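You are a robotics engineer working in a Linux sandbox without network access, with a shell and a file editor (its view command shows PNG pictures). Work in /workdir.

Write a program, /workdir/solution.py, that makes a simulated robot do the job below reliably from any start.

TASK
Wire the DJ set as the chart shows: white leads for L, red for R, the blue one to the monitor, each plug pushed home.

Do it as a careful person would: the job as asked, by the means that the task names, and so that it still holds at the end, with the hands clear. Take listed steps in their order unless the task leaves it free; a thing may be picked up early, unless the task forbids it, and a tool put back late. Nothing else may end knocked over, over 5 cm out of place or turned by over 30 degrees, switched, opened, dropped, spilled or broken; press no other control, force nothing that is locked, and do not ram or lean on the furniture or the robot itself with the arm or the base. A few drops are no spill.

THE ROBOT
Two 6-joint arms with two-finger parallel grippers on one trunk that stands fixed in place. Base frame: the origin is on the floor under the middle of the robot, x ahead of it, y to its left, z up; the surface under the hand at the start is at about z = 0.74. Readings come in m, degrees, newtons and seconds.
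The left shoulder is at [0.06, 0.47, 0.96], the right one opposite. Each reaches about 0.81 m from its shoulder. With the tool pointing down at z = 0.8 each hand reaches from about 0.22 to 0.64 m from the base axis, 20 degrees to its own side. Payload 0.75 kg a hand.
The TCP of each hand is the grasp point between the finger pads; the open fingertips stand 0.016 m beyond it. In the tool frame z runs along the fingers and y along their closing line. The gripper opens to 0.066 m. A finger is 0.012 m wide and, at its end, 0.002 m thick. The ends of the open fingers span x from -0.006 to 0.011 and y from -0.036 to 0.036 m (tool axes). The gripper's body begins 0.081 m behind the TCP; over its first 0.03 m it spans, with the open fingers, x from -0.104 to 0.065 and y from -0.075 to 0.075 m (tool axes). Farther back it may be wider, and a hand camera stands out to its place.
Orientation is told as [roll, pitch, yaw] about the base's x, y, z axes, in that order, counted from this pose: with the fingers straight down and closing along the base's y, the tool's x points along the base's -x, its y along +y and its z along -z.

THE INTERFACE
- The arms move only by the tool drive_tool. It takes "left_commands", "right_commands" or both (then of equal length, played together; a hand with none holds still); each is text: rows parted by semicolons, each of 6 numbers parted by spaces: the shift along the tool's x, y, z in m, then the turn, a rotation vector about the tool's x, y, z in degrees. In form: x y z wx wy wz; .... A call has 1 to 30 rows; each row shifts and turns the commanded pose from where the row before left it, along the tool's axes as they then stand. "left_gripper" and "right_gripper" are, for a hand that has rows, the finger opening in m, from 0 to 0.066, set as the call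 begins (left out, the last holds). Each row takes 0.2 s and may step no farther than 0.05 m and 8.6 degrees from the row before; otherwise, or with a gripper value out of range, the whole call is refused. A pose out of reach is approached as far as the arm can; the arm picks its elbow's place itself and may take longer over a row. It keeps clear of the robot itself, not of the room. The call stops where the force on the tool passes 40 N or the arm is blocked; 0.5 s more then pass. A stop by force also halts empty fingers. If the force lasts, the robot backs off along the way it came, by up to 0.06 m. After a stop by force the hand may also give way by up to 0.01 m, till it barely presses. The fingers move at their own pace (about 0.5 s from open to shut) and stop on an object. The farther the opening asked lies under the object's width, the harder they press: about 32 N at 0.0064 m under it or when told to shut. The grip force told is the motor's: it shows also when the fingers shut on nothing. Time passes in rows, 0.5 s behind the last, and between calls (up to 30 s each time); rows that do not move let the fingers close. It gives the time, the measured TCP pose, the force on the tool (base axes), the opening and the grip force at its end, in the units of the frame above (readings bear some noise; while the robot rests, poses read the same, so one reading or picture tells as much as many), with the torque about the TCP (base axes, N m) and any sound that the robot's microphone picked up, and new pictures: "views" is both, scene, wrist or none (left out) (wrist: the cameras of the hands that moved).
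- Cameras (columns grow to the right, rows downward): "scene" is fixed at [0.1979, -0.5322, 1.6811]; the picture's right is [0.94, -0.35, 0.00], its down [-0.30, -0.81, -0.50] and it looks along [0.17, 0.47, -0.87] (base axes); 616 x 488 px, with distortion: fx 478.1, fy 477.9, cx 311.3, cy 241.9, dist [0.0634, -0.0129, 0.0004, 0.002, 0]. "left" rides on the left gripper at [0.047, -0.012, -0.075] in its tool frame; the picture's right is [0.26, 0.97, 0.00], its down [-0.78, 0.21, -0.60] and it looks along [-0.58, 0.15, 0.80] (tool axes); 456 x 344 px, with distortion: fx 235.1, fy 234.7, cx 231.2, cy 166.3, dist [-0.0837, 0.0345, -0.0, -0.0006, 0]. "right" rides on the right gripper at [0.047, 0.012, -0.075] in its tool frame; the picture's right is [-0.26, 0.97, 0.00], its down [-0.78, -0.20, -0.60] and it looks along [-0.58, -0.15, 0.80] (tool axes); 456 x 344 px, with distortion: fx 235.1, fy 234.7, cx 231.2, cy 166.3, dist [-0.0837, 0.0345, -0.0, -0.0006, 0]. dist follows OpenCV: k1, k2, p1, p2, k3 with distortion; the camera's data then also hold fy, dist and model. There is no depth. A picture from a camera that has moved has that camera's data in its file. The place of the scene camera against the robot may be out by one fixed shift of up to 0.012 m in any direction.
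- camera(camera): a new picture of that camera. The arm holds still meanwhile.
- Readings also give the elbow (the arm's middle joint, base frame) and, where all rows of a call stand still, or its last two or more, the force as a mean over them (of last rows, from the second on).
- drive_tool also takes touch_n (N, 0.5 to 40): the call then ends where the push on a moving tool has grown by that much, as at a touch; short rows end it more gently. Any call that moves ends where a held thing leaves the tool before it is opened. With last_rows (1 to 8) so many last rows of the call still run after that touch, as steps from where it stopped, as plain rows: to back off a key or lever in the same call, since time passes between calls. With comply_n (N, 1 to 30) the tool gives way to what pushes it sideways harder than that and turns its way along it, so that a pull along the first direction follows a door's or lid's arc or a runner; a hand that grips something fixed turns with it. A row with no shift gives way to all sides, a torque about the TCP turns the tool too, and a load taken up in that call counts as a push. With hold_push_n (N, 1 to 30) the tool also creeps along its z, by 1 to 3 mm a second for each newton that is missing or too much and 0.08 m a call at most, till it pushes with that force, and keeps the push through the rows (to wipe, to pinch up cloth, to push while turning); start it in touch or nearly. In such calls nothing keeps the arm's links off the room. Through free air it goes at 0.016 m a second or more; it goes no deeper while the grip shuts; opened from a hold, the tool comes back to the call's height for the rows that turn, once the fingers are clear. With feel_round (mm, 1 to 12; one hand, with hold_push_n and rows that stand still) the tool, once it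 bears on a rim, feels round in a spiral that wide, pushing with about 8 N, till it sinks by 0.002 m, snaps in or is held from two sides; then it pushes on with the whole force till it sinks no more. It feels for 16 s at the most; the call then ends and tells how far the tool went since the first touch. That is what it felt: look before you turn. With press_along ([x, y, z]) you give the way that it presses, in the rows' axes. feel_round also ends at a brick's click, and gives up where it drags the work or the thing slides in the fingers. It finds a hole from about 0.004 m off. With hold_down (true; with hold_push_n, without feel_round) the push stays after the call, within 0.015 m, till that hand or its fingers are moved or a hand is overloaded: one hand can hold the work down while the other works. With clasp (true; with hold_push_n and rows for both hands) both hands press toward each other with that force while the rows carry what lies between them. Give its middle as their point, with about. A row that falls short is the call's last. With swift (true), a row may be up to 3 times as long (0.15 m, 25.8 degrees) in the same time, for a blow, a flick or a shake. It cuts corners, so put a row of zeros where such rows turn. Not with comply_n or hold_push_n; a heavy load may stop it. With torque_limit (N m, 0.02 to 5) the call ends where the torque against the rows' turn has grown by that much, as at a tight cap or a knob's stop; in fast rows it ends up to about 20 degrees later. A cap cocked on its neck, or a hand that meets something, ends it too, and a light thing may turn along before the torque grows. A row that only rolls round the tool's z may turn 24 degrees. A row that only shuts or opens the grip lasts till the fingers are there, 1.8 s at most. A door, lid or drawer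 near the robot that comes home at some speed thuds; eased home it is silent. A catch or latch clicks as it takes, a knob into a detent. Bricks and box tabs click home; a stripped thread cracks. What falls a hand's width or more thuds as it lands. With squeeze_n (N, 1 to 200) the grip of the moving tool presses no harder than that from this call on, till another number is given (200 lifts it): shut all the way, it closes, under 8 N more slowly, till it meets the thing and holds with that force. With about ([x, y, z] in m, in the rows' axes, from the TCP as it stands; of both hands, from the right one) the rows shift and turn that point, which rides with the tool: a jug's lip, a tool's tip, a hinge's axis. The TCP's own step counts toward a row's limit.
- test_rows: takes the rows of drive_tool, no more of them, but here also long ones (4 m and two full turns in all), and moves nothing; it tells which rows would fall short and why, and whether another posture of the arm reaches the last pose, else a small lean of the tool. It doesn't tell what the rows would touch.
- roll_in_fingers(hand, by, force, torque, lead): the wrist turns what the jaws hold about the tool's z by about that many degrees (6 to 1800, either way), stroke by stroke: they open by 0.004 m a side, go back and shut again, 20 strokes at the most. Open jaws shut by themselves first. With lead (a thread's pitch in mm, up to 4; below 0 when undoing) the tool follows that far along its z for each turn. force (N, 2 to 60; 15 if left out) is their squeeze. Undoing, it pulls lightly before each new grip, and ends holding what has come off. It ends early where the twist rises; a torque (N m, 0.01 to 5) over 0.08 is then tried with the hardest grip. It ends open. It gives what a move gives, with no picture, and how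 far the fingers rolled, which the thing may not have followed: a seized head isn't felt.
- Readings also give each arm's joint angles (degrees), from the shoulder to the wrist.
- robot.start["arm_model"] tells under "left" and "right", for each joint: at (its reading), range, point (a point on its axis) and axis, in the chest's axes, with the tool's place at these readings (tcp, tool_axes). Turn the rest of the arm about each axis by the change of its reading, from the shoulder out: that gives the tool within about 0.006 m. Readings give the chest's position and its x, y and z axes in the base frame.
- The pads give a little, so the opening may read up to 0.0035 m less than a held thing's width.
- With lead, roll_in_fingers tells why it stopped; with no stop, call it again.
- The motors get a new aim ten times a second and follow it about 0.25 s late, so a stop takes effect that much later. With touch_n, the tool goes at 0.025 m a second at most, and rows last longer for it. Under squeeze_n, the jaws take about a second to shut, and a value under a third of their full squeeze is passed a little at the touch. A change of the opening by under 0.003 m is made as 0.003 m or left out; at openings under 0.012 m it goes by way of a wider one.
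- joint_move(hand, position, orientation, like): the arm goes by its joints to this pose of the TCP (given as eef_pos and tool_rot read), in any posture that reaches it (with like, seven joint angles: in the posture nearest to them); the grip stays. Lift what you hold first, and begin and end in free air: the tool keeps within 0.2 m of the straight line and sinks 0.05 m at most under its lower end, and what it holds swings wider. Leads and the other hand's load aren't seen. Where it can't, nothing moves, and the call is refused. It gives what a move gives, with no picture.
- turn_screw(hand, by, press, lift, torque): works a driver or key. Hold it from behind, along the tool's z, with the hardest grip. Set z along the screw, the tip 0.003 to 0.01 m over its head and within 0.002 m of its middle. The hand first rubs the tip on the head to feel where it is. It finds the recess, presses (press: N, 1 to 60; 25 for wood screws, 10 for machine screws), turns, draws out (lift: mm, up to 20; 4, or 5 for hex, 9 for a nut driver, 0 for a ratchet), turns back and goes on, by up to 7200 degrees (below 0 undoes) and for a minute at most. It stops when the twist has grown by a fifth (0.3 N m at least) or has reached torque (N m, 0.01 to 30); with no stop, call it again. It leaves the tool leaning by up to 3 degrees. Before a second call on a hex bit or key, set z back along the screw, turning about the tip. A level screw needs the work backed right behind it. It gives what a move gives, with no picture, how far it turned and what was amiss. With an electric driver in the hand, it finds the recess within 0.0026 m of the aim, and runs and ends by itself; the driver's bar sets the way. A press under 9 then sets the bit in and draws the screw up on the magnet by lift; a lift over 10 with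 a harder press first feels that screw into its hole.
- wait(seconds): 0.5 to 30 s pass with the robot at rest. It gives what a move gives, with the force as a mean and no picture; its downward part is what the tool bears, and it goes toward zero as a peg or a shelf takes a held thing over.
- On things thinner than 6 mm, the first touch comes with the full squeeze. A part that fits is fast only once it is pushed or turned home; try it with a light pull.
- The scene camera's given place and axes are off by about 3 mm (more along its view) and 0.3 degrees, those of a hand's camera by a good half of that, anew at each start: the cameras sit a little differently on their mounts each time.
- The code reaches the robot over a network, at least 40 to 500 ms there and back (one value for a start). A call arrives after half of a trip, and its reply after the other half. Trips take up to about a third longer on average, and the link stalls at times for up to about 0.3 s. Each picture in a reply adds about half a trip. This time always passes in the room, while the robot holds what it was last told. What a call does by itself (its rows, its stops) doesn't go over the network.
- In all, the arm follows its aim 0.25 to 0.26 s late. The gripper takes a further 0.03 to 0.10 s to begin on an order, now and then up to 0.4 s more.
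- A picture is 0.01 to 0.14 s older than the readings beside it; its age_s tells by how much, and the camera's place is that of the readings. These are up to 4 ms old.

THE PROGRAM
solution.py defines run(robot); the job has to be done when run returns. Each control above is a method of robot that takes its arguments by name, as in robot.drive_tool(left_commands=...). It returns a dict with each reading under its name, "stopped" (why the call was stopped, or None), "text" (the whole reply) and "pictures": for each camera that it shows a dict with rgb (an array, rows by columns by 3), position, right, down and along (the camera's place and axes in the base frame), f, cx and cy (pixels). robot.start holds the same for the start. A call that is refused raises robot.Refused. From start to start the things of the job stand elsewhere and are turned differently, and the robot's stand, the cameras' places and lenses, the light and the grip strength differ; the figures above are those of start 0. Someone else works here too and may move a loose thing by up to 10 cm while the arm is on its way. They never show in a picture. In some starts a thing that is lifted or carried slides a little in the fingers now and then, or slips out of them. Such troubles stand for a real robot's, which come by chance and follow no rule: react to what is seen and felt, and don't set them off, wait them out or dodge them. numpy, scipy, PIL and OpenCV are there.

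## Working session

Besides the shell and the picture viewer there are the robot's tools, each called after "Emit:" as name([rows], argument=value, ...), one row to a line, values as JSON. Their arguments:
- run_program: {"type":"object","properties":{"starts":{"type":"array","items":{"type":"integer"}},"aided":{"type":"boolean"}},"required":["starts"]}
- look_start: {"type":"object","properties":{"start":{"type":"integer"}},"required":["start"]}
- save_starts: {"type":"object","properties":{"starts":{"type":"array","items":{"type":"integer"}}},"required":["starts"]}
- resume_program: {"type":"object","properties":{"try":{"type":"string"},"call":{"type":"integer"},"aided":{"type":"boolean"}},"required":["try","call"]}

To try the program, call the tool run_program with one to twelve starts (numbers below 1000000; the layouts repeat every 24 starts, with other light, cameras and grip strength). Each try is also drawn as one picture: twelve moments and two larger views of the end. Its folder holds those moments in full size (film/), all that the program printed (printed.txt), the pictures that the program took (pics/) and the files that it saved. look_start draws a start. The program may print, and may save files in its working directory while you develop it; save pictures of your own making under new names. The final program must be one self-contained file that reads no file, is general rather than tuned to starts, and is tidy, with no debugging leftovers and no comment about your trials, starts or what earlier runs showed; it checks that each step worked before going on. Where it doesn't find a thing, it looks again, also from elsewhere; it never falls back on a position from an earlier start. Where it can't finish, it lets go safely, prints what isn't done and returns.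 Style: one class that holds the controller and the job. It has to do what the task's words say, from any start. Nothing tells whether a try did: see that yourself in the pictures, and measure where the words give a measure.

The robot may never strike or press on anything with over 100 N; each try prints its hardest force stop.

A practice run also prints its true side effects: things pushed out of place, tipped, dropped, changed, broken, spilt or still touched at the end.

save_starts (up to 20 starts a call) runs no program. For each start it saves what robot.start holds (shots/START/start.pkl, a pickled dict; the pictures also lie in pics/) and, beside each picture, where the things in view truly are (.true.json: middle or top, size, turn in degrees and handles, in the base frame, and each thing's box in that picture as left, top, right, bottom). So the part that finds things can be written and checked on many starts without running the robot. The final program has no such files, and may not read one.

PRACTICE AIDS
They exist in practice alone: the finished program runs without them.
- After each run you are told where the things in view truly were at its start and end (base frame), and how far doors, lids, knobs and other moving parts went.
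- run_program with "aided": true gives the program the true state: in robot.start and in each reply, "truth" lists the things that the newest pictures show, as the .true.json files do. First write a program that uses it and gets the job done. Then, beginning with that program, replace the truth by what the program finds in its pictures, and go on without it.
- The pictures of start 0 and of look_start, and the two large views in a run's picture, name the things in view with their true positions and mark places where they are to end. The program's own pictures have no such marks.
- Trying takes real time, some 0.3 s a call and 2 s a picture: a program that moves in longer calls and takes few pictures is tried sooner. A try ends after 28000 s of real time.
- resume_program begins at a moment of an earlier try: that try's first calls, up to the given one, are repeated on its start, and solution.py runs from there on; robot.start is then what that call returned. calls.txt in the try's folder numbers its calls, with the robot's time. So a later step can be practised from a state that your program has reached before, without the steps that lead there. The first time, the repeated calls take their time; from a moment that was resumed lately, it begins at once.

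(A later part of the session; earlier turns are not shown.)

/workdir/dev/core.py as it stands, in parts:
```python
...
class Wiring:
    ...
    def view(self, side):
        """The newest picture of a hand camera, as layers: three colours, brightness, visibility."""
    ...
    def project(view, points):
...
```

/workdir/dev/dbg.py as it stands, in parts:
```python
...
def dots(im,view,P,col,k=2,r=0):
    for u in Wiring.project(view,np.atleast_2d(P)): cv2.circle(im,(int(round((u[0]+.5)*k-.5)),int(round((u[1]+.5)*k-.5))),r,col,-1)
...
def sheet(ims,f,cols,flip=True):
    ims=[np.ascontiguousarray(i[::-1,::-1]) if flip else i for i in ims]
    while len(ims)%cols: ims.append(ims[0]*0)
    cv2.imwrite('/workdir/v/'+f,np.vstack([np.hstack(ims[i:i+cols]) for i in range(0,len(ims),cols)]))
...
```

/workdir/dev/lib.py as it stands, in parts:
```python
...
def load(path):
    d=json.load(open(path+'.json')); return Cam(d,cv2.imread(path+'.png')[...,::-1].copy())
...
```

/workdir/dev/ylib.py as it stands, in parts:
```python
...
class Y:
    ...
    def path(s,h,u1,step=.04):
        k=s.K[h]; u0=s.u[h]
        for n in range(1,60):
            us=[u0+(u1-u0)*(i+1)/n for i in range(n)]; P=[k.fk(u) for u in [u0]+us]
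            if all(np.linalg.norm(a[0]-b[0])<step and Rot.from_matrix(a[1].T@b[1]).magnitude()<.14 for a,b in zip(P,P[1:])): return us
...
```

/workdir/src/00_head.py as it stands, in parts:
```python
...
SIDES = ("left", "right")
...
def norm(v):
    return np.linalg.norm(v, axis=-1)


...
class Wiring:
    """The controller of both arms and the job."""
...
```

```bash
cd /workdir/dev; for f in build.py dbg.py tail_survey.py t6.py t7.py t8.py; do echo "#### $f"; cat $f; done
```

```text
#### build.py
import glob,sys
src=''.join(open(f).read() for f in sorted(glob.glob('/workdir/src/[0-9]*.py')))
open('/workdir/dev/core.py','w').write(src)
tail=open(sys.argv[1]).read() if len(sys.argv)>1 else ''
open('/workdir/solution.py','w').write(src+tail)
#### dbg.py
from core import *
import pickle,time
np.set_printoptions(suppress=True,linewidth=220,precision=2)
BGR=dict(white=(0,255,255),red=(0,255,0),blue=(255,0,255))
def canvas(view,rgb,k=2,gamma=.7):
    im=cv2.resize(np.ascontiguousarray(rgb[...,::-1]),None,fx=k,fy=k,interpolation=cv2.INTER_CUBIC)
    im=(255*(im/255)**gamma).astype(np.uint8)
    cs,_=cv2.findContours(cv2.resize((view.layers[...,SEEN]>.5).astype(np.uint8),None,fx=k,fy=k),cv2.RETR_LIST,cv2.CHAIN_APPROX_SIMPLE)
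    cv2.drawContours(im,cs,-1,(255,128,0),1); return im
def dots(im,view,P,col,k=2,r=0):
    for u in Wiring.project(view,np.atleast_2d(P)): cv2.circle(im,(int(round((u[0]+.5)*k-.5)),int(round((u[1]+.5)*k-.5))),r,col,-1)
def dplug(im,view,p,k=2,r=1): dots(im,view,Wiring.plug_outline(p.centre,p.axis,view.place,p.colour)[0],BGR[p.colour],k,r)
def dring(im,view,g,k=2,r=1):
    a=np.arange(16)*np.pi/8; dots(im,view,g.centre+RING_OUTER*(np.outer(np.cos(a),level(g.heading+np.pi/2))+np.outer(np.sin(a),Z)),BGR[g.colour],k,r)
def sheet(ims,f,cols,flip=True):
    ims=[np.ascontiguousarray(i[::-1,::-1]) if flip else i for i in ims]
    while len(ims)%cols: ims.append(ims[0]*0)
    cv2.imwrite('/workdir/v/'+f,np.vstack([np.hstack(ims[i:i+cols]) for i in range(0,len(ims),cols)]))
def true_plugs(log):
    T={}
    for r in log:
        th=r.get('truth',[]); ends=[np.array(k) for t in th if t['name'].endswith('lead') for k in t['corners']]
        for t in th:
            if 'plug' in t['name']:
                c=np.array(t['centre']); e=min(ends,key=lambda k:abs(norm(k-c)-.036)) if ends else None
                if e is not None and abs(norm(e-c)-.036)<.003: T[tuple(c)]=Record(colour=t['name'].split()[0],centre=c-.0095*unit(c-e),axis=unit(c-e))
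    return list(T.values())
#### tail_survey.py

import pickle
def run(robot):
    w=Wiring(robot); log=[robot.start]
    V=[(.33,.12,.92,0,20),(.36,.17,.9,40,20),(.35,.25,.92,-70,15),(.33,.28,.92,0,15),(.35,.44,.95,0,5),(.35,.33,.92,80,15),(.33,.53,1,0,-20),(.33,.38,1,0,-20),(.33,.23,1,0,-20),(.33,.08,1,0,-20)]
    W=[V[i] for i in (4,5,6,7,8,9,0,1,2,3)]
    W=[V[i] for i in (7,6,5,4,9,8,0,1,2,3)]
    def g(s,v): return [(np.array([v[0],v[1]*OUTWARD[s],v[2]]),attitude(v[3]*DEG*OUTWARD[s],v[4]*DEG))]
    for a,b in zip(V,W):
        q0={s:w.joints(s) for s in SIDES}
        ok=w.move({'left':g('left',a),'right':g('right',b)},look=True)
        r=w.reply; r['_u']={s:w.arms[s].command.copy() for s in SIDES}; r['_goal']={'left':g('left',a)[0],'right':g('right',b)[0]}; r['_sag']={s:(w.arms[s].sag.copy(),w.arms[s].play.copy()) for s in SIDES}
        log.append(r)
        if not ok: print(r['stopped'])
    pickle.dump(log,open('log.pkl','wb'))
#### t6.py
from dbg import *
import sys
L=pickle.load(open(f'../runs/011_start{sys.argv[1]}/log.pkl','rb')); w=Wiring(Record(start=L[0])); ims=[]
for h,i in [('left',1),('left',3),('left',5),('left',9),('right',5),('right',7)]:
    r=w.reply=L[i]; t0=time.time(); v=w.view(h); t1=time.time(); R=w.find_rings(v); t2=time.time(); P=w.find_plugs(v); t3=time.time()
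    print(h,i,'%.2f %.2f %.2f'%(t1-t0,t2-t1,t3-t2),' '.join(f'{g.colour[0]}{g.share:.2f}/z{g.centre[2]:.3f}/{g.heading/DEG:.0f}' for g in R),'|',' '.join(f'{p.colour[0]}{p.share:.2f}/{p.likeness:.2f}' for p in P))
    im=canvas(v,r['pictures'][h]['rgb'],1.4)
    for g in R: dring(im,v,g,1.4,1)
    for p in P: dplug(im,v,p,1.4,0)
    ims.append(im)
sheet(ims,'a.png',3)
#### t7.py
from dbg import *
import sys
for s in sys.argv[1:]:
    L=pickle.load(open(f'../runs/011_start{s}/log.pkl','rb')); w=Wiring(Record(start=L[0])); V=[]
    for r in L:
        w.reply=r; V+=[w.view(h) for h in SIDES]
    t=time.time(); ok=w.calibrate(V); T=true_plugs(L)
    print(s,ok,'res %.2f'%w.residue,'t %.1f'%(time.time()-t),'n',len(w.sightings),'rings',[sum(x[1]==k for x in w.sightings) for k in range(14)],'range ratio %.3f'%np.median([norm(w.places[k]-v.place)/norm(p) for v,k,p,_ in w.sightings if k<14]))
    print('  ',*[(w.arms[h].offset/DEG).round(1) for h in SIDES],*[(w.arms[h].mount_shift*1000).round(1) for h in SIDES])
    P=w.places[:14]; d=(P-P[6]-np.outer([s[2] for s in SOCKETS.values()],Y))*1000
    E=[min((p-t.centre for t in T),key=norm) for k,p in enumerate(w.places) if k>=14 and sum(x[1]==k for x in w.sightings)>1]; E=np.array([e for e in E if norm(e)<.012])*1000
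    print('  ',P[6]*1000,'mon/dA/dB/amp',*d[[0,1,11,12,13],:2].round(1),'plug err',E.mean(0).round(1),'sd',E.std(0).round(1),len(E))
    pickle.dump({h:(a.offset,a.mount_shift,a.mount_turn) for h,a in w.arms.items()}|{'places':w.places},open(f'cal{s}.pkl','wb'))
#### t8.py
from dbg import *
ims=[]
for s,lst in [(11,[('left',5),('left',8),('left',2)]),(12,[('left',5),('left',8),('left',2)]),(23,[('left',5),('left',8),('left',2)])]:
    L=pickle.load(open(f'../runs/011_start{s}/log.pkl','rb')); w=Wiring(Record(start=L[0])); c=pickle.load(open(f'cal{s}.pkl','rb'))
    for h in SIDES: a=w.arms[h]; a.offset,a.mount_shift,a.mount_turn=c[h]
    for h,i in lst:
        r=w.reply=L[i]; v=w.view(h); im=canvas(v,r['pictures'][h]['rgb'],1.3)
        for g in w.find_rings(v): dring(im,v,g,1.3,1)
        ims.append(im)
sheet(ims,'a.png',3)
```

View /workdir/start0/pics/000_scene.png

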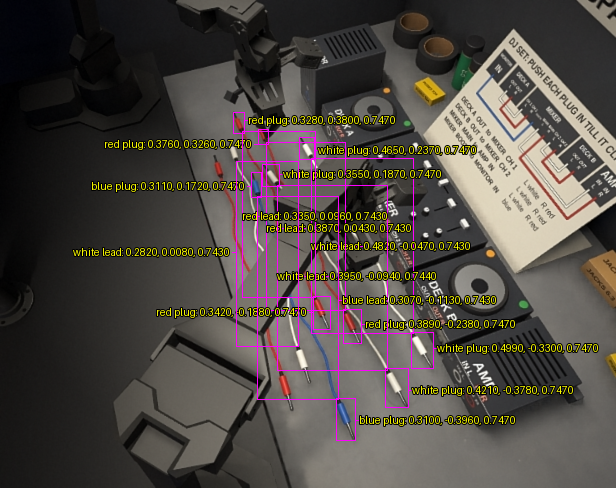

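```bash
cd /workdir/dev; python3 - <<'E'
from dbg import *
L=pickle.load(open('../runs/011_start12/log.pkl','rb'))
for t in L[0]['truth']: print(t)
print(L[3]['text'])
print(L[3].keys())
E
ls /workdir/shots /workdir/shots/0; cat /workdir/dev/xlib.py | head -80
```

```text
{'name': 'white lead', 'centre': [0.413, -0.022, 0.743], 'corners': [[0.409, 0.226, 0.747], [0.417, -0.27, 0.747], [0.417, -0.27, 0.747], [0.409, 0.226, 0.747]], 'top_z': 0.747}
{'name': 'white plug', 'centre': [0.407, 0.262, 0.747], 'size': [0.014, 0.014, 0.076], 'yaw': 7.0, 'tilt': 90, 'foot_top_z': [0.74, 0.754]}
{'name': 'white plug', 'centre': [0.419, -0.306, 0.747], 'size': [0.014, 0.014, 0.076], 'yaw': 6.0, 'tilt': 90, 'foot_top_z': [0.74, 0.754]}
{'name': 'red lead', 'centre': [0.382, 0.067, 0.745], 'corners': [[0.364, 0.311, 0.747], [0.378, -0.177, 0.747], [0.378, -0.177, 0.747], [0.364, 0.311, 0.747]], 'top_z': 0.75}
{'name': 'red plug', 'centre': [0.363, 0.347, 0.747], 'size': [0.014, 0.014, 0.076], 'yaw': 1.0, 'tilt': 90, 'foot_top_z': [0.739, 0.755]}
{'name': 'red plug', 'centre': [0.371, -0.212, 0.747], 'size': [0.014, 0.014, 0.076], 'yaw': 169.0, 'tilt': 90, 'foot_top_z': [0.739, 0.755]}
{'name': 'white lead', 'centre': [0.398, -0.127, 0.744], 'corners': [[0.396, 0.119, 0.75], [0.415, -0.375, 0.747], [0.415, -0.375, 0.747], [0.396, 0.119, 0.75]], 'top_z': 0.75}
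{'name': 'white plug', 'centre': [0.399, 0.155, 0.748], 'size': [0.014, 0.014, 0.076], 'yaw': -41.0, 'tilt': 85, 'foot_top_z': [0.737, 0.758]}
{'name': 'white plug', 'centre': [0.418, -0.411, 0.747], 'size': [0.014, 0.014, 0.076], 'yaw': -177.0, 'tilt': 90, 'foot_top_z': [0.74, 0.754]}
{'name': 'red lead', 'centre': [0.303, 0.072, 0.743], 'corners': [[0.299, -0.176, 0.747], [0.299, -0.176, 0.747], [0.307, 0.32, 0.747], [0.307, 0.32, 0.747]], 'top_z': 0.747}
{'name': 'red plug', 'centre': [0.308, 0.356, 0.747], 'size': [0.014, 0.014, 0.076], 'yaw': 174.0, 'tilt': 90, 'foot_top_z': [0.74, 0.754]}
{'name': 'red plug', 'centre': [0.299, -0.212, 0.747], 'size': [0.014, 0.014, 0.076], 'yaw': 175.0, 'tilt': 90, 'foot_top_z': [0.74, 0.754]}
{'name': 'blue lead', 'centre': [0.232, -0.058, 0.743], 'corners': [[0.215, -0.304, 0.747], [0.215, -0.304, 0.747], [0.243, 0.189, 0.747], [0.243, 0.189, 0.747]], 'top_z': 0.747}
{'name': 'blue plug', 'centre': [0.243, 0.225, 0.747], 'size': [0.014, 0.014, 0.076], 'yaw': 3.0, 'tilt': 90, 'foot_top_z': [0.74, 0.754]}
{'name': 'blue plug', 'centre': [0.213, -0.34, 0.747], 'size': [0.014, 0.014, 0.076], 'yaw': 176.0, 'tilt': 90, 'foot_top_z': [0.74, 0.754]}
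{'name': 'white lead', 'centre': [0.209, 0.079, 0.746], 'corners': [[0.211, 0.325, 0.747], [0.203, -0.167, 0.748], [0.203, -0.167, 0.748], [0.211, 0.325, 0.747]], 'top_z': 0.749}
clock: 10.5
left_eef_pos: [0.3495, 0.2482, 0.923]
left_tool_rot: [0.1, -16.1, -69.6]
left_wrist_force: [4.4, -3.2, 0.2]
left_moment: [0.11, 0.16, -0.02]
left_opening: 0.066
left_gripper_force: 0.0
left_joint angles: [32.2, -0.5, 0.0, 119.6, 12.8, 48.8, -44.8]
left_elbow: [0.1081, 0.4399, 1.2609]
right_eef_pos: [0.3536, -0.3282, 0.9222]
right_tool_rot: [0.9, -14.7, -79.9]
right_wrist_force: [-3.4, -2.9, -1.0]
right_moment: [-0.07, 0.09, -0.01]
right_opening: 0.066
right_gripper_force: 0.1
right_joint angles: [34.1, 3.1, 0.0, 115.0, -14.8, 67.9, 120.2]
right_elbow: [0.1219, -0.4281, 1.256]
left joints allow a turn about the tool's z of: [130.0, -220.0]
right joints allow a turn about the tool's z of: [50.0, -290.0]
chest position: [-0.0, 0.0001, 0.9599]
chest axes: [[1.0, 0.0, 0.0], [0.0, 1.0, 0.0], [0.0, 0.0, 1.0]]
head pan, tilt: [2.5, 59.0]
dict_keys(['stopped', 'text', 'clock', 'left_eef_pos', 'left_tool_rot', 'left_wrist_force', 'left_moment', 'left_opening', 'left_gripper_force', 'left_joint angles', 'left_elbow', 'right_eef_pos', 'right_tool_rot', 'right_wrist_force', 'right_moment', 'right_opening', 'right_gripper_force', 'right_joint angles', 'right_elbow', "left joints allow a turn about the tool's z of", "right joints allow a turn about the tool's z of", 'chest position', 'chest axes', 'head pan, tilt', 'truth', 'pictures', '_u', '_goal', '_sag'])
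/workdir/shots:
0
1
10
11
12
13
14
15
16
17
18
19
2
20
21
22
23
3
4
5
6
7
8
9

/workdir/shots/0:
pics
start.pkl
import numpy as np, pickle, os, time
from scipy.spatial.transform import Rotation as Rot
A=np.array
R0=np.diag([-1.,1,-1])
def Rm(rpy): return Rot.from_euler('xyz',rpy,degrees=True).as_matrix()@R0
def Rt(yaw,tilt,roll=0):
    "heading yaw of the plug, tilt of fingers toward the tip, roll about the plug's axis"
    return (Rot.from_euler('z',yaw,degrees=True)*Rot.from_euler('x',roll,degrees=True)*Rot.from_euler('y',-tilt,degrees=True)).as_matrix()@R0
class X:
    def __init__(s,robot):
        s.r=robot; s.last=robot.start; s.log=[robot.start]
        s.cmd={h:s.pose(h) for h in('left','right')}
    def pose(s,h): return np.array(s.last[h+'_eef_pos']),Rm(s.last[h+'_tool_rot'])
    def rows(s,h,p,R,n):
        p0,Ra=s.cmd[h]; rv=Rot.from_matrix(Ra.T@R).as_rotvec()/n
        out=[]
        for i in range(n):
            Ri=Ra@Rot.from_rotvec(rv*i).as_matrix()
            out.append(' '.join('%.5f'%v for v in [*(Ri.T@(p-p0)/n),*np.degrees(rv)]))
        return out
    def go(s,goals,views=None,step=.04,rest=1,**kw):
        n=1
        goals={h:(A(p,float),R) for h,(p,R) in goals.items()}
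        for h,(p,R) in goals.items():
            p0,Ra=s.cmd[h]
            n=max(n,int(np.ceil(np.linalg.norm(p-p0)/step)),int(np.ceil(np.degrees(Rot.from_matrix(Ra.T@R).magnitude())/8)))
        a={h+'_commands':';'.join(s.rows(h,p,R,n)+['0 0 0 0 0 0']*rest) for h,(p,R) in goals.items()}
        if views: a['views']=views
        t=time.time()
        s.last=s.r.drive_tool(**a,**kw); s.log.append(s.last)
        for h,(p,R) in goals.items():
            s.cmd[h]=(p,R); q,Q=s.pose(h)
            print(len(s.log)-1,h,'goal',np.round(p,3),'err mm',np.round((q-p)*1000,1),'deg',np.round(np.degrees(Rot.from_matrix(Q@R.T).as_rotvec()),1),s.last[h+'_wrist_force'],s.last[h+'_opening'],s.last['stopped'],'clock',s.last['clock'],'real %.1f'%(time.time()-t),n)
        return s.last
    def dump(s): pickle.dump(s.log,open('log.pkl','wb'))
```

```bash
cd /workdir/dev; cat > t9.py <<'E'
from dbg import *
ims=[]
for s in (12,23,2,18):
    L=pickle.load(open(f'../runs/011_start{s}/log.pkl','rb')); w=Wiring(Record(start=L[0])); c=pickle.load(open(f'cal{s}.pkl','rb'))
    for h in SIDES: a=w.arms[h]; a.offset,a.mount_shift,a.mount_turn=c[h]
    for h,i in [('left',5),('left',4),('left',8)]:
        r=w.reply=L[i]; v=w.view(h); rgb=r['pictures'][h]['rgb']
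        P=c['places'][0]
        # rectify on the face plane x=P[0]
        ys,zs=np.meshgrid(P[1]+np.arange(0.10,-0.10,-.0004),P[2]+np.arange(0.12,-0.05,-.0004))
        px=w.project(v,np.stack([0*ys+P[0],ys,zs],-1))
        im=cv2.remap(np.ascontiguousarray(rgb[...,::-1]),px,None,cv2.INTER_CUBIC)
        im=(255*(im/255)**.7).astype(np.uint8)
        cv2.circle(im,(250,300),int(.013/.0004),(0,255,0),1)
        ims.append(im)
    print(s,c['places'][0]-c['places'][6])
sheet(ims,'a.png',3,False)
E
OMP_NUM_THREADS=1 python3 t9.py
```

```text
12 [-0.01  0.39 -0.  ]
23 [0.   0.39 0.  ]
2 [-0.01  0.39  0.  ]
18 [0.   0.39 0.  ]
```

View /workdir/v/a.png

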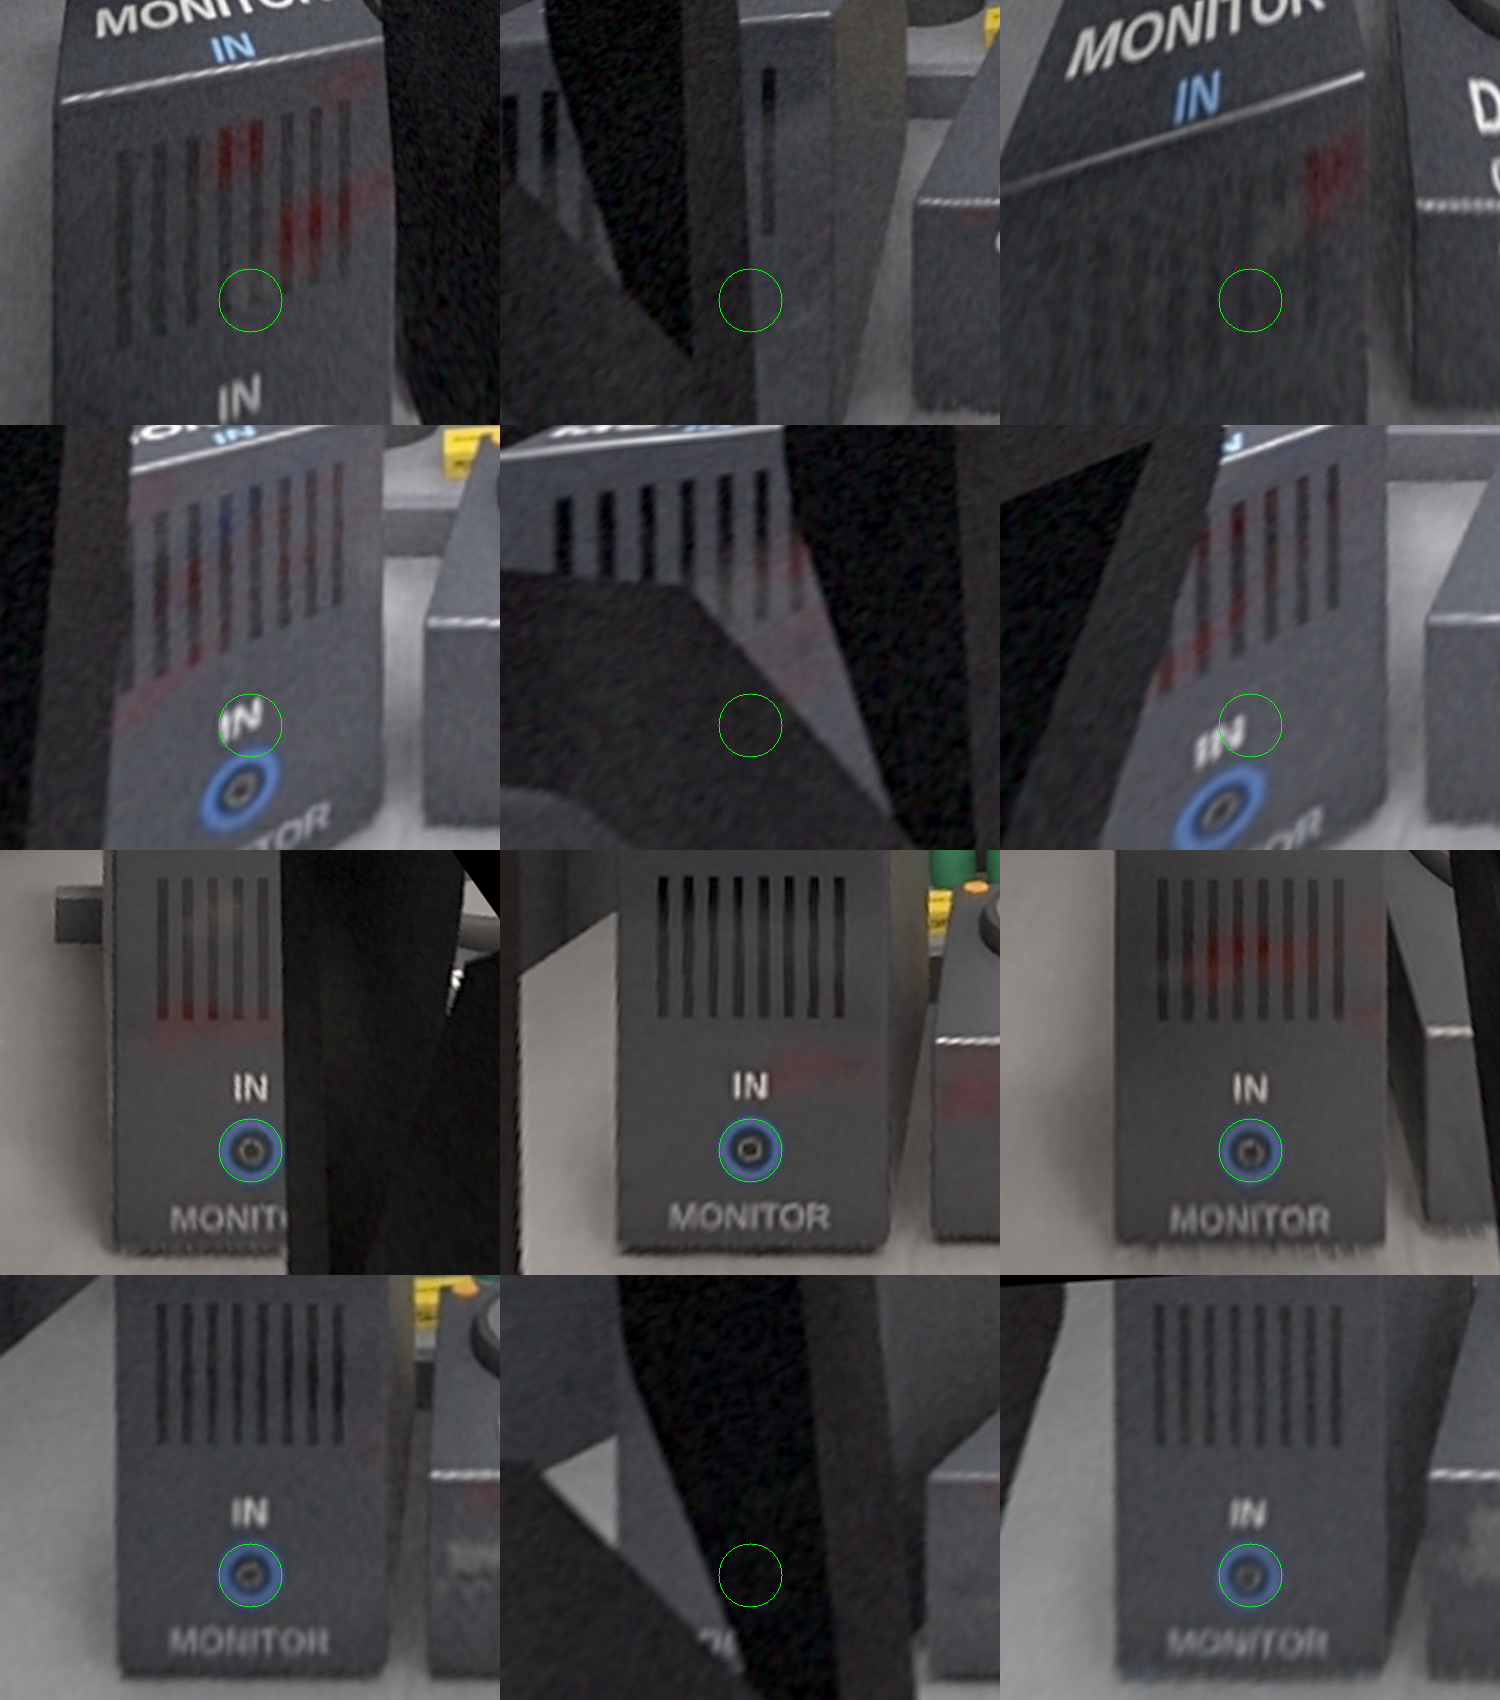

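```bash
cd /workdir/dev; cat > t9.py <<'E'
from dbg import *
ims=[]
for s in (12,23,11,16,3,8):
    L=pickle.load(open(f'../runs/011_start{s}/log.pkl','rb'))
    im=np.ascontiguousarray(L[0]['pictures']['scene']['rgb'][...,::-1]); im=(255*(im/255)**.7).astype(np.uint8)
    cv2.putText(im,str(s),(10,30),0,1,(0,255,255),2); ims.append(im)
sheet(ims,'a.png',3,False)
E
OMP_NUM_THREADS=1 python3 t9.py; ls ../runs/011_start12 ../runs/011_start12/film; cat ../runs/011_start12/*.txt | head -40
```

```text
../runs/011_start12:
calls.txt
film
film.png
log.pkl
pics
printed.txt
solution.py

../runs/011_start12/film:
00_0s.png
01_0s.png
02_11s.png
03_11s.png
04_19s.png
05_19s.png
06_29s.png
07_29s.png
08_37s.png
09_37s.png
10_42s.png
11_42s.png
1 2.3 s drive_tool
2 4.7 s drive_tool
3 10.5 s drive_tool
4 15.3 s drive_tool
5 18.9 s drive_tool
6 23.7 s drive_tool
7 28.9 s drive_tool
8 31.3 s drive_tool
9 37.1 s drive_tool
10 41.3 s drive_tool
```

View /workdir/v/a.png

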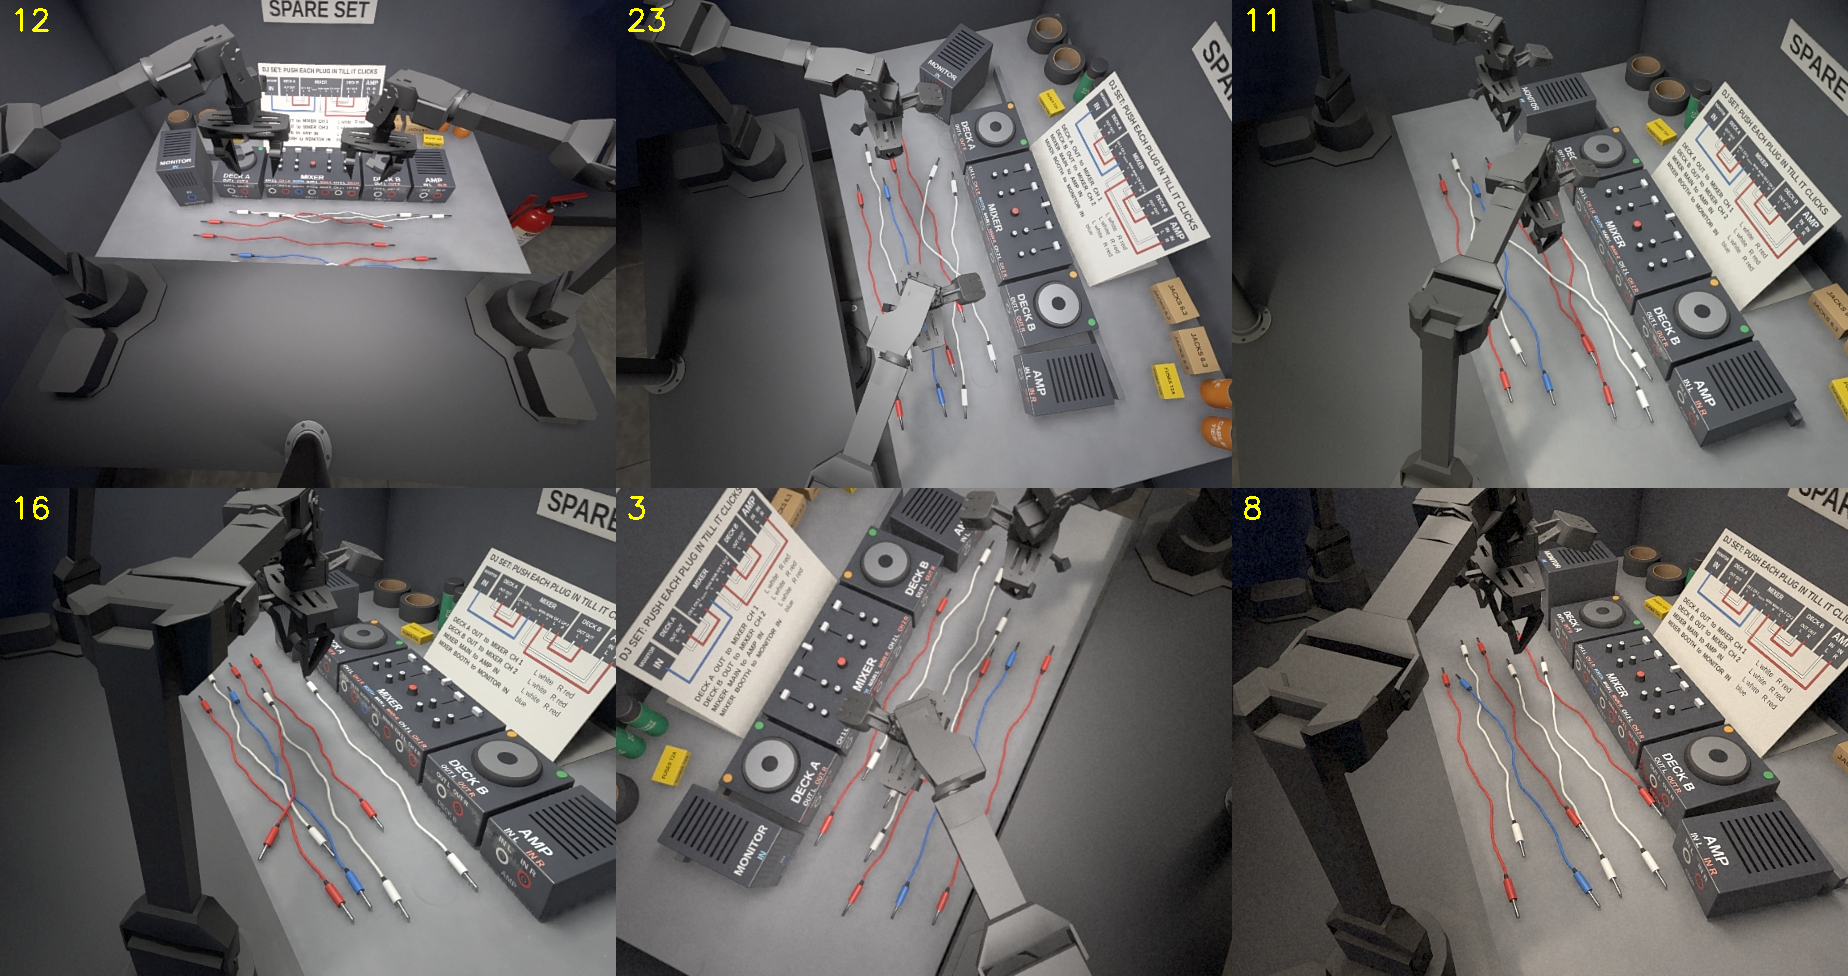

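```bash
cd /workdir/dev; cat > t9.py <<'E'
from dbg import *
ims=[]
def sview(p): 
    return Record(place=np.array(p['position']),axes=np.column_stack([p[k] for k in('right','down','along')]),dist=p['dist'],focal=np.array([p['f'],p['fy']]),middle=np.array([p['cx'],p['cy']]))
for s in (12,23,3,0):
    S=pickle.load(open(f'../shots/{s}/start.pkl','rb')); p=S['pictures']['scene']; v=sview(p); print(v.place)
    im=cv2.resize(np.ascontiguousarray(p['rgb'][...,::-1]),None,fx=1.5,fy=1.5); im=(255*(im/255)**.5).astype(np.uint8)
    for x,z,c in ((.12,.83,(0,255,0)),(.15,.83,(0,255,255)),(.18,.83,(0,0,255)),(.15,.74,(255,128,0))):
        dots(im,v,np.array([[x,y,z] for y in np.arange(-.6,.61,.05)]),c,1.5,1)
    ims.append(im)
sheet(ims,'a.png',2,False)
E
OMP_NUM_THREADS=1 python3 t9.py
```

```text
[-0.13  0.    1.48]
[ 0.35 -0.15  1.8 ]
[0.27 0.38 1.8 ]
[ 0.2  -0.53  1.68]
```

View /workdir/v/a.png

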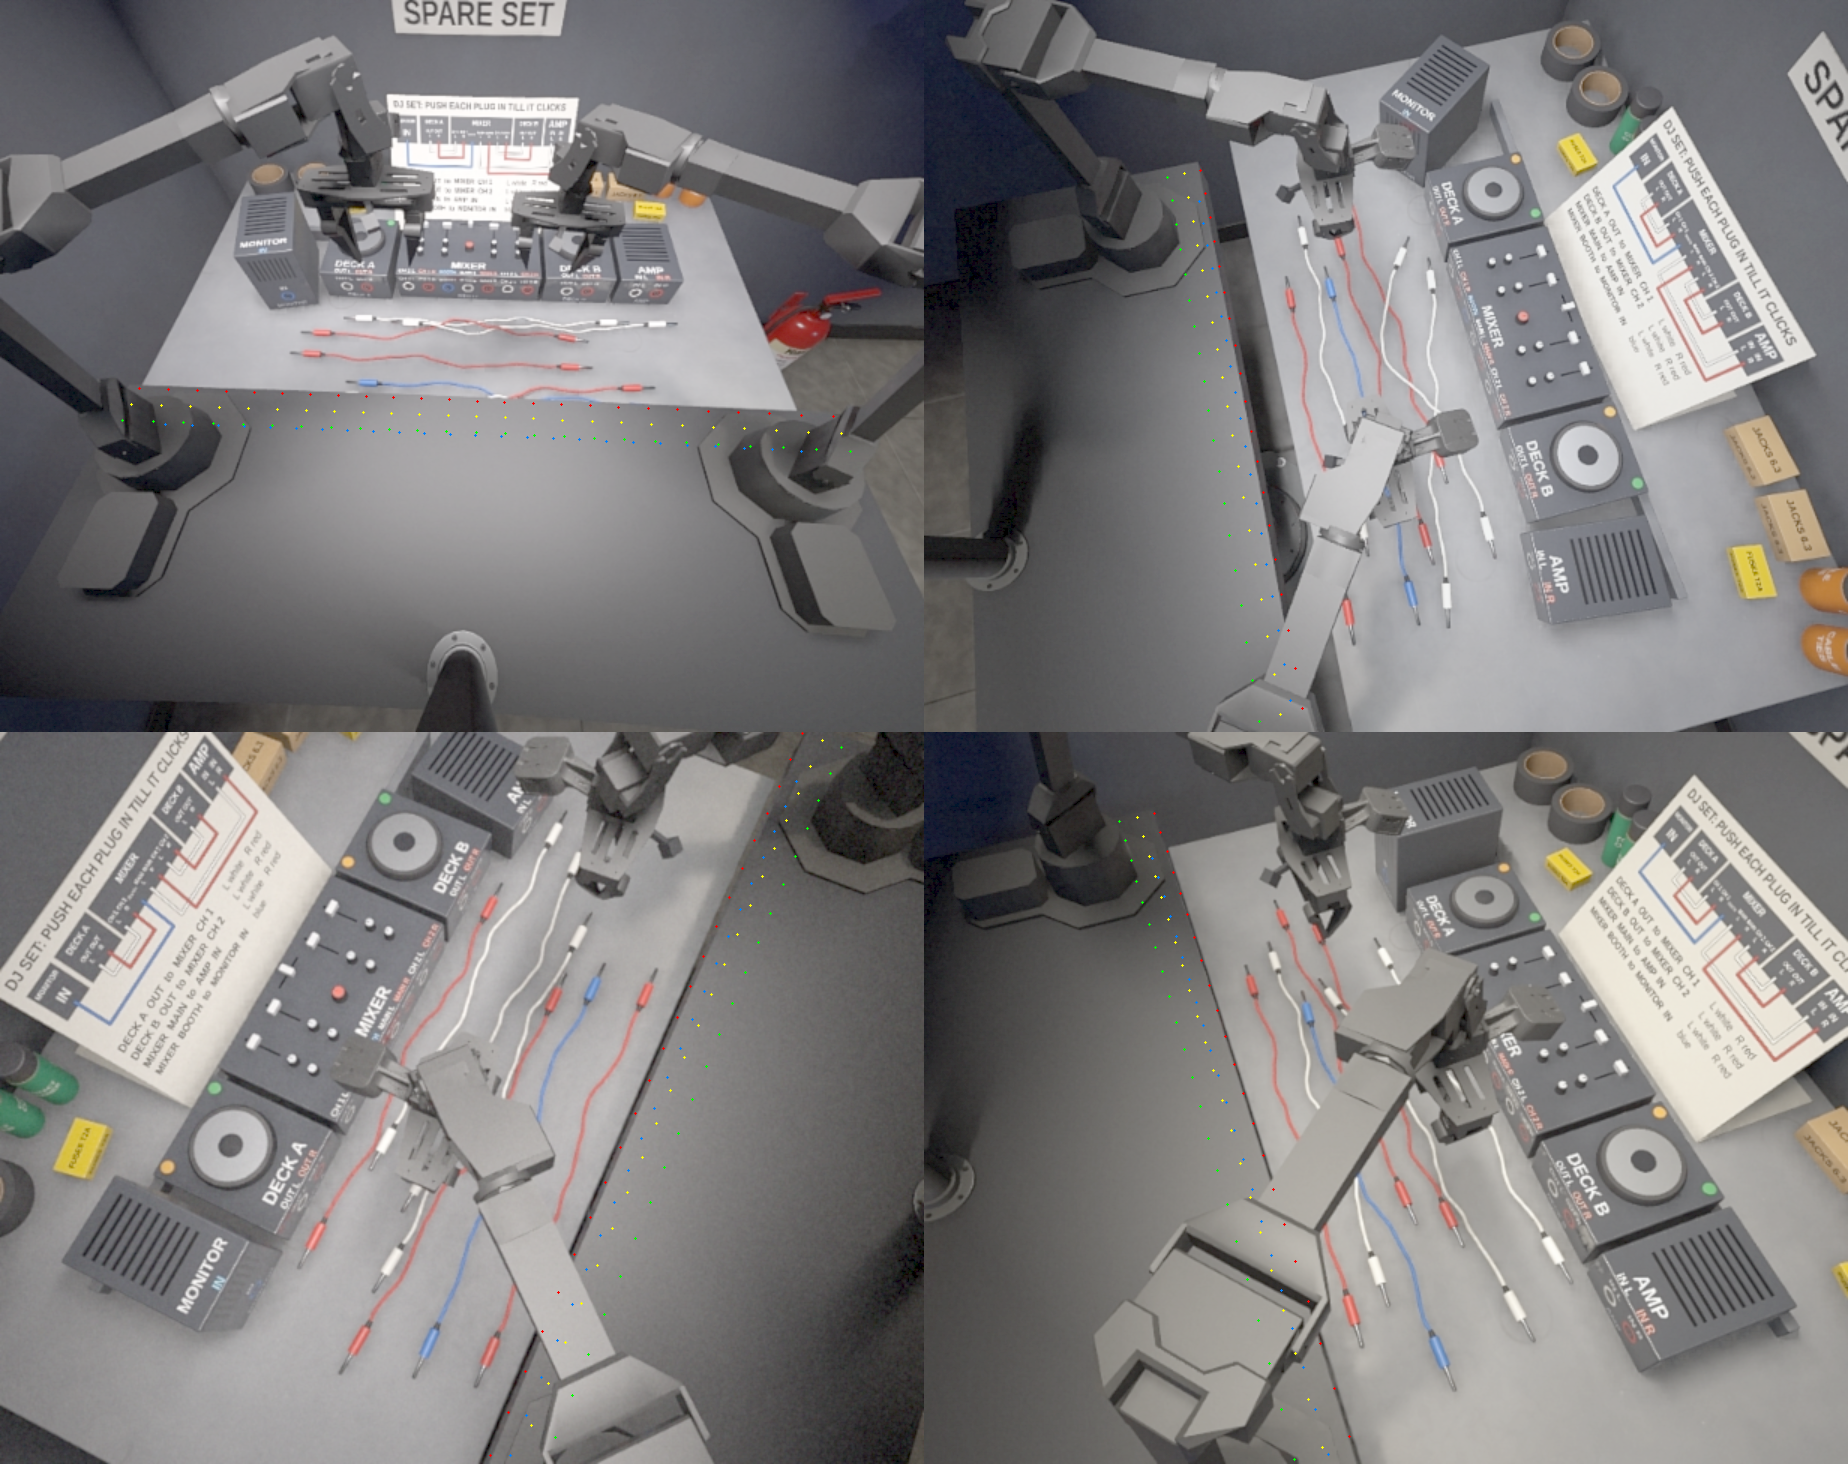

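```bash
cd /workdir/dev; ls ../shots/12/pics; python3 - <<'E'
from dbg import *
import json,glob,os
for s in range(24):
    T={}
    for f in glob.glob(f'../shots/{s}/pics/*.true.json'):
        d=json.load(open(f)); d=d if isinstance(d,list) else d.get('things',d)
        for t in d:
            if 'plug' in t['name']: T[tuple(t.get('centre',t.get('middle')))]=t['name'][0]
    f=f'../runs/011_start{s}/log.pkl'
    if os.path.exists(f):
        for r in pickle.load(open(f,'rb')):
            for t in r.get('truth',[]):
                if 'plug' in t['name'] and not any(norm(np.array(k)-t['centre'])<.01 for k in T): T[tuple(t['centre'])]=t['name'][0]
    P=sorted(T); print(s,len(P),' '.join(f'{T[p]}{p[0]:.3f}/{p[1]:.2f}' for p in P[:5]),'... max',P[-1][0])
E
```

```text
000_left.json
000_left.png
000_left.true.json
000_right.json
000_right.png
000_right.true.json
000_scene.json
000_scene.png
000_scene.true.json
0 10 b0.310/-0.40 b0.311/0.17 r0.328/0.38 r0.342/-0.19 w0.355/0.19 ... max 0.499
1 10 r0.323/-0.12 b0.368/0.26 w0.404/-0.28 w0.416/0.29 b0.442/-0.31 ... max 0.545
2 11 w0.315/0.34 b0.319/-0.35 r0.348/-0.18 w0.371/0.22 w0.374/-0.35 ... max 0.495
3 10 b0.298/0.43 b0.300/-0.13 r0.345/-0.09 r0.382/0.47 w0.403/0.25 ... max 0.496
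4 10 b0.299/0.17 b0.302/-0.40 r0.352/-0.16 r0.369/0.41 w0.409/0.14 ... max 0.47
5 10 b0.310/-0.14 b0.319/0.43 r0.337/-0.12 w0.364/0.27 w0.391/-0.29 ... max 0.469
6 10 b0.301/0.28 b0.343/-0.28 r0.349/0.43 r0.413/-0.08 r0.419/0.49 ... max 0.498
7 10 b0.296/0.31 r0.312/-0.14 b0.352/-0.25 r0.378/0.42 w0.383/0.25 ... max 0.474
8 10 b0.273/0.18 b0.342/-0.39 r0.346/0.30 r0.374/-0.27 w0.388/-0.38 ... max 0.517
9 10 b0.297/0.09 w0.314/0.14 r0.331/0.32 r0.337/-0.25 b0.349/-0.47 ... max 0.486
10 10 b0.299/-0.24 b0.312/0.33 r0.344/-0.16 r0.361/0.41 w0.422/-0.07 ... max 0.508
11 12 w0.276/-0.19 w0.297/0.38 b0.306/-0.28 w0.311/0.15 b0.322/0.28 ... max 0.498
12 11 w0.210/0.36 b0.213/-0.34 b0.243/0.23 r0.299/-0.21 r0.308/0.36 ... max 0.419
13 10 b0.311/0.24 b0.317/-0.33 r0.348/0.22 r0.367/-0.35 w0.386/0.23 ... max 0.499
14 10 b0.342/0.36 b0.367/-0.20 r0.399/-0.22 r0.399/0.35 w0.440/0.38 ... max 0.54
15 10 b0.304/-0.45 b0.310/0.12 r0.351/-0.25 r0.353/0.32 w0.388/0.19 ... max 0.493
16 10 r0.232/-0.21 b0.310/0.23 b0.321/-0.34 r0.345/0.33 w0.362/-0.38 ... max 0.484
17 10 b0.312/0.24 b0.317/-0.33 r0.349/-0.25 r0.357/0.32 w0.382/-0.34 ... max 0.475
18 10 b0.356/0.29 w0.372/0.30 b0.407/-0.28 r0.444/0.47 r0.450/-0.09 ... max 0.542
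19 10 b0.306/-0.18 b0.312/0.39 w0.320/0.17 r0.346/0.38 r0.354/-0.19 ... max 0.499
20 10 r0.293/-0.11 b0.308/0.29 r0.344/0.45 b0.362/-0.27 w0.386/0.27 ... max 0.496
21 10 b0.309/0.13 r0.340/0.23 b0.341/-0.44 r0.355/-0.34 w0.385/0.22 ... max 0.459
22 10 b0.305/0.22 b0.319/-0.35 r0.347/-0.24 r0.352/0.32 w0.364/-0.39 ... max 0.499
23 11 w0.329/0.47 b0.356/0.35 b0.364/-0.22 r0.392/0.43 r0.409/-0.14 ... max 0.543
```

```bash
cd /workdir/dev; cat >> dbg.py <<'E'
def sview(p): 
    return Record(place=np.array(p['position']),axes=np.column_stack([p[k] for k in('right','down','along')]),dist=p['dist'],focal=np.array([p['f'],p['fy']]),middle=np.array([p['cx'],p['cy']]))
E
cat > t9.py <<'E'
from dbg import *
ims=[]
for s in range(24):
    S=pickle.load(open(f'../shots/{s}/start.pkl','rb')); p=S['pictures']['scene']; v=sview(p)
    c=.002
    ys,xs=np.meshgrid(np.arange(0.65,-0.6,-c),np.arange(0.60,0.12,-c))
    im=cv2.remap(np.ascontiguousarray(p['rgb'][...,::-1]),Wiring.project(v,np.stack([xs,ys,0*xs+.745],-1)),None,cv2.INTER_CUBIC)
    im=(255*(im/255)**.7).astype(np.uint8)
    for x,col in((.185,(0,0,255)),(.27,(0,255,0))): im[int((.6-x)/c),::4]=col
    cv2.putText(im,str(s),(5,25),0,.9,(0,255,255),2)
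    ims.append(im)
sheet(ims,'a.png',3,False)
E
OMP_NUM_THREADS=1 python3 t9.py
```

```text
(no output)
```

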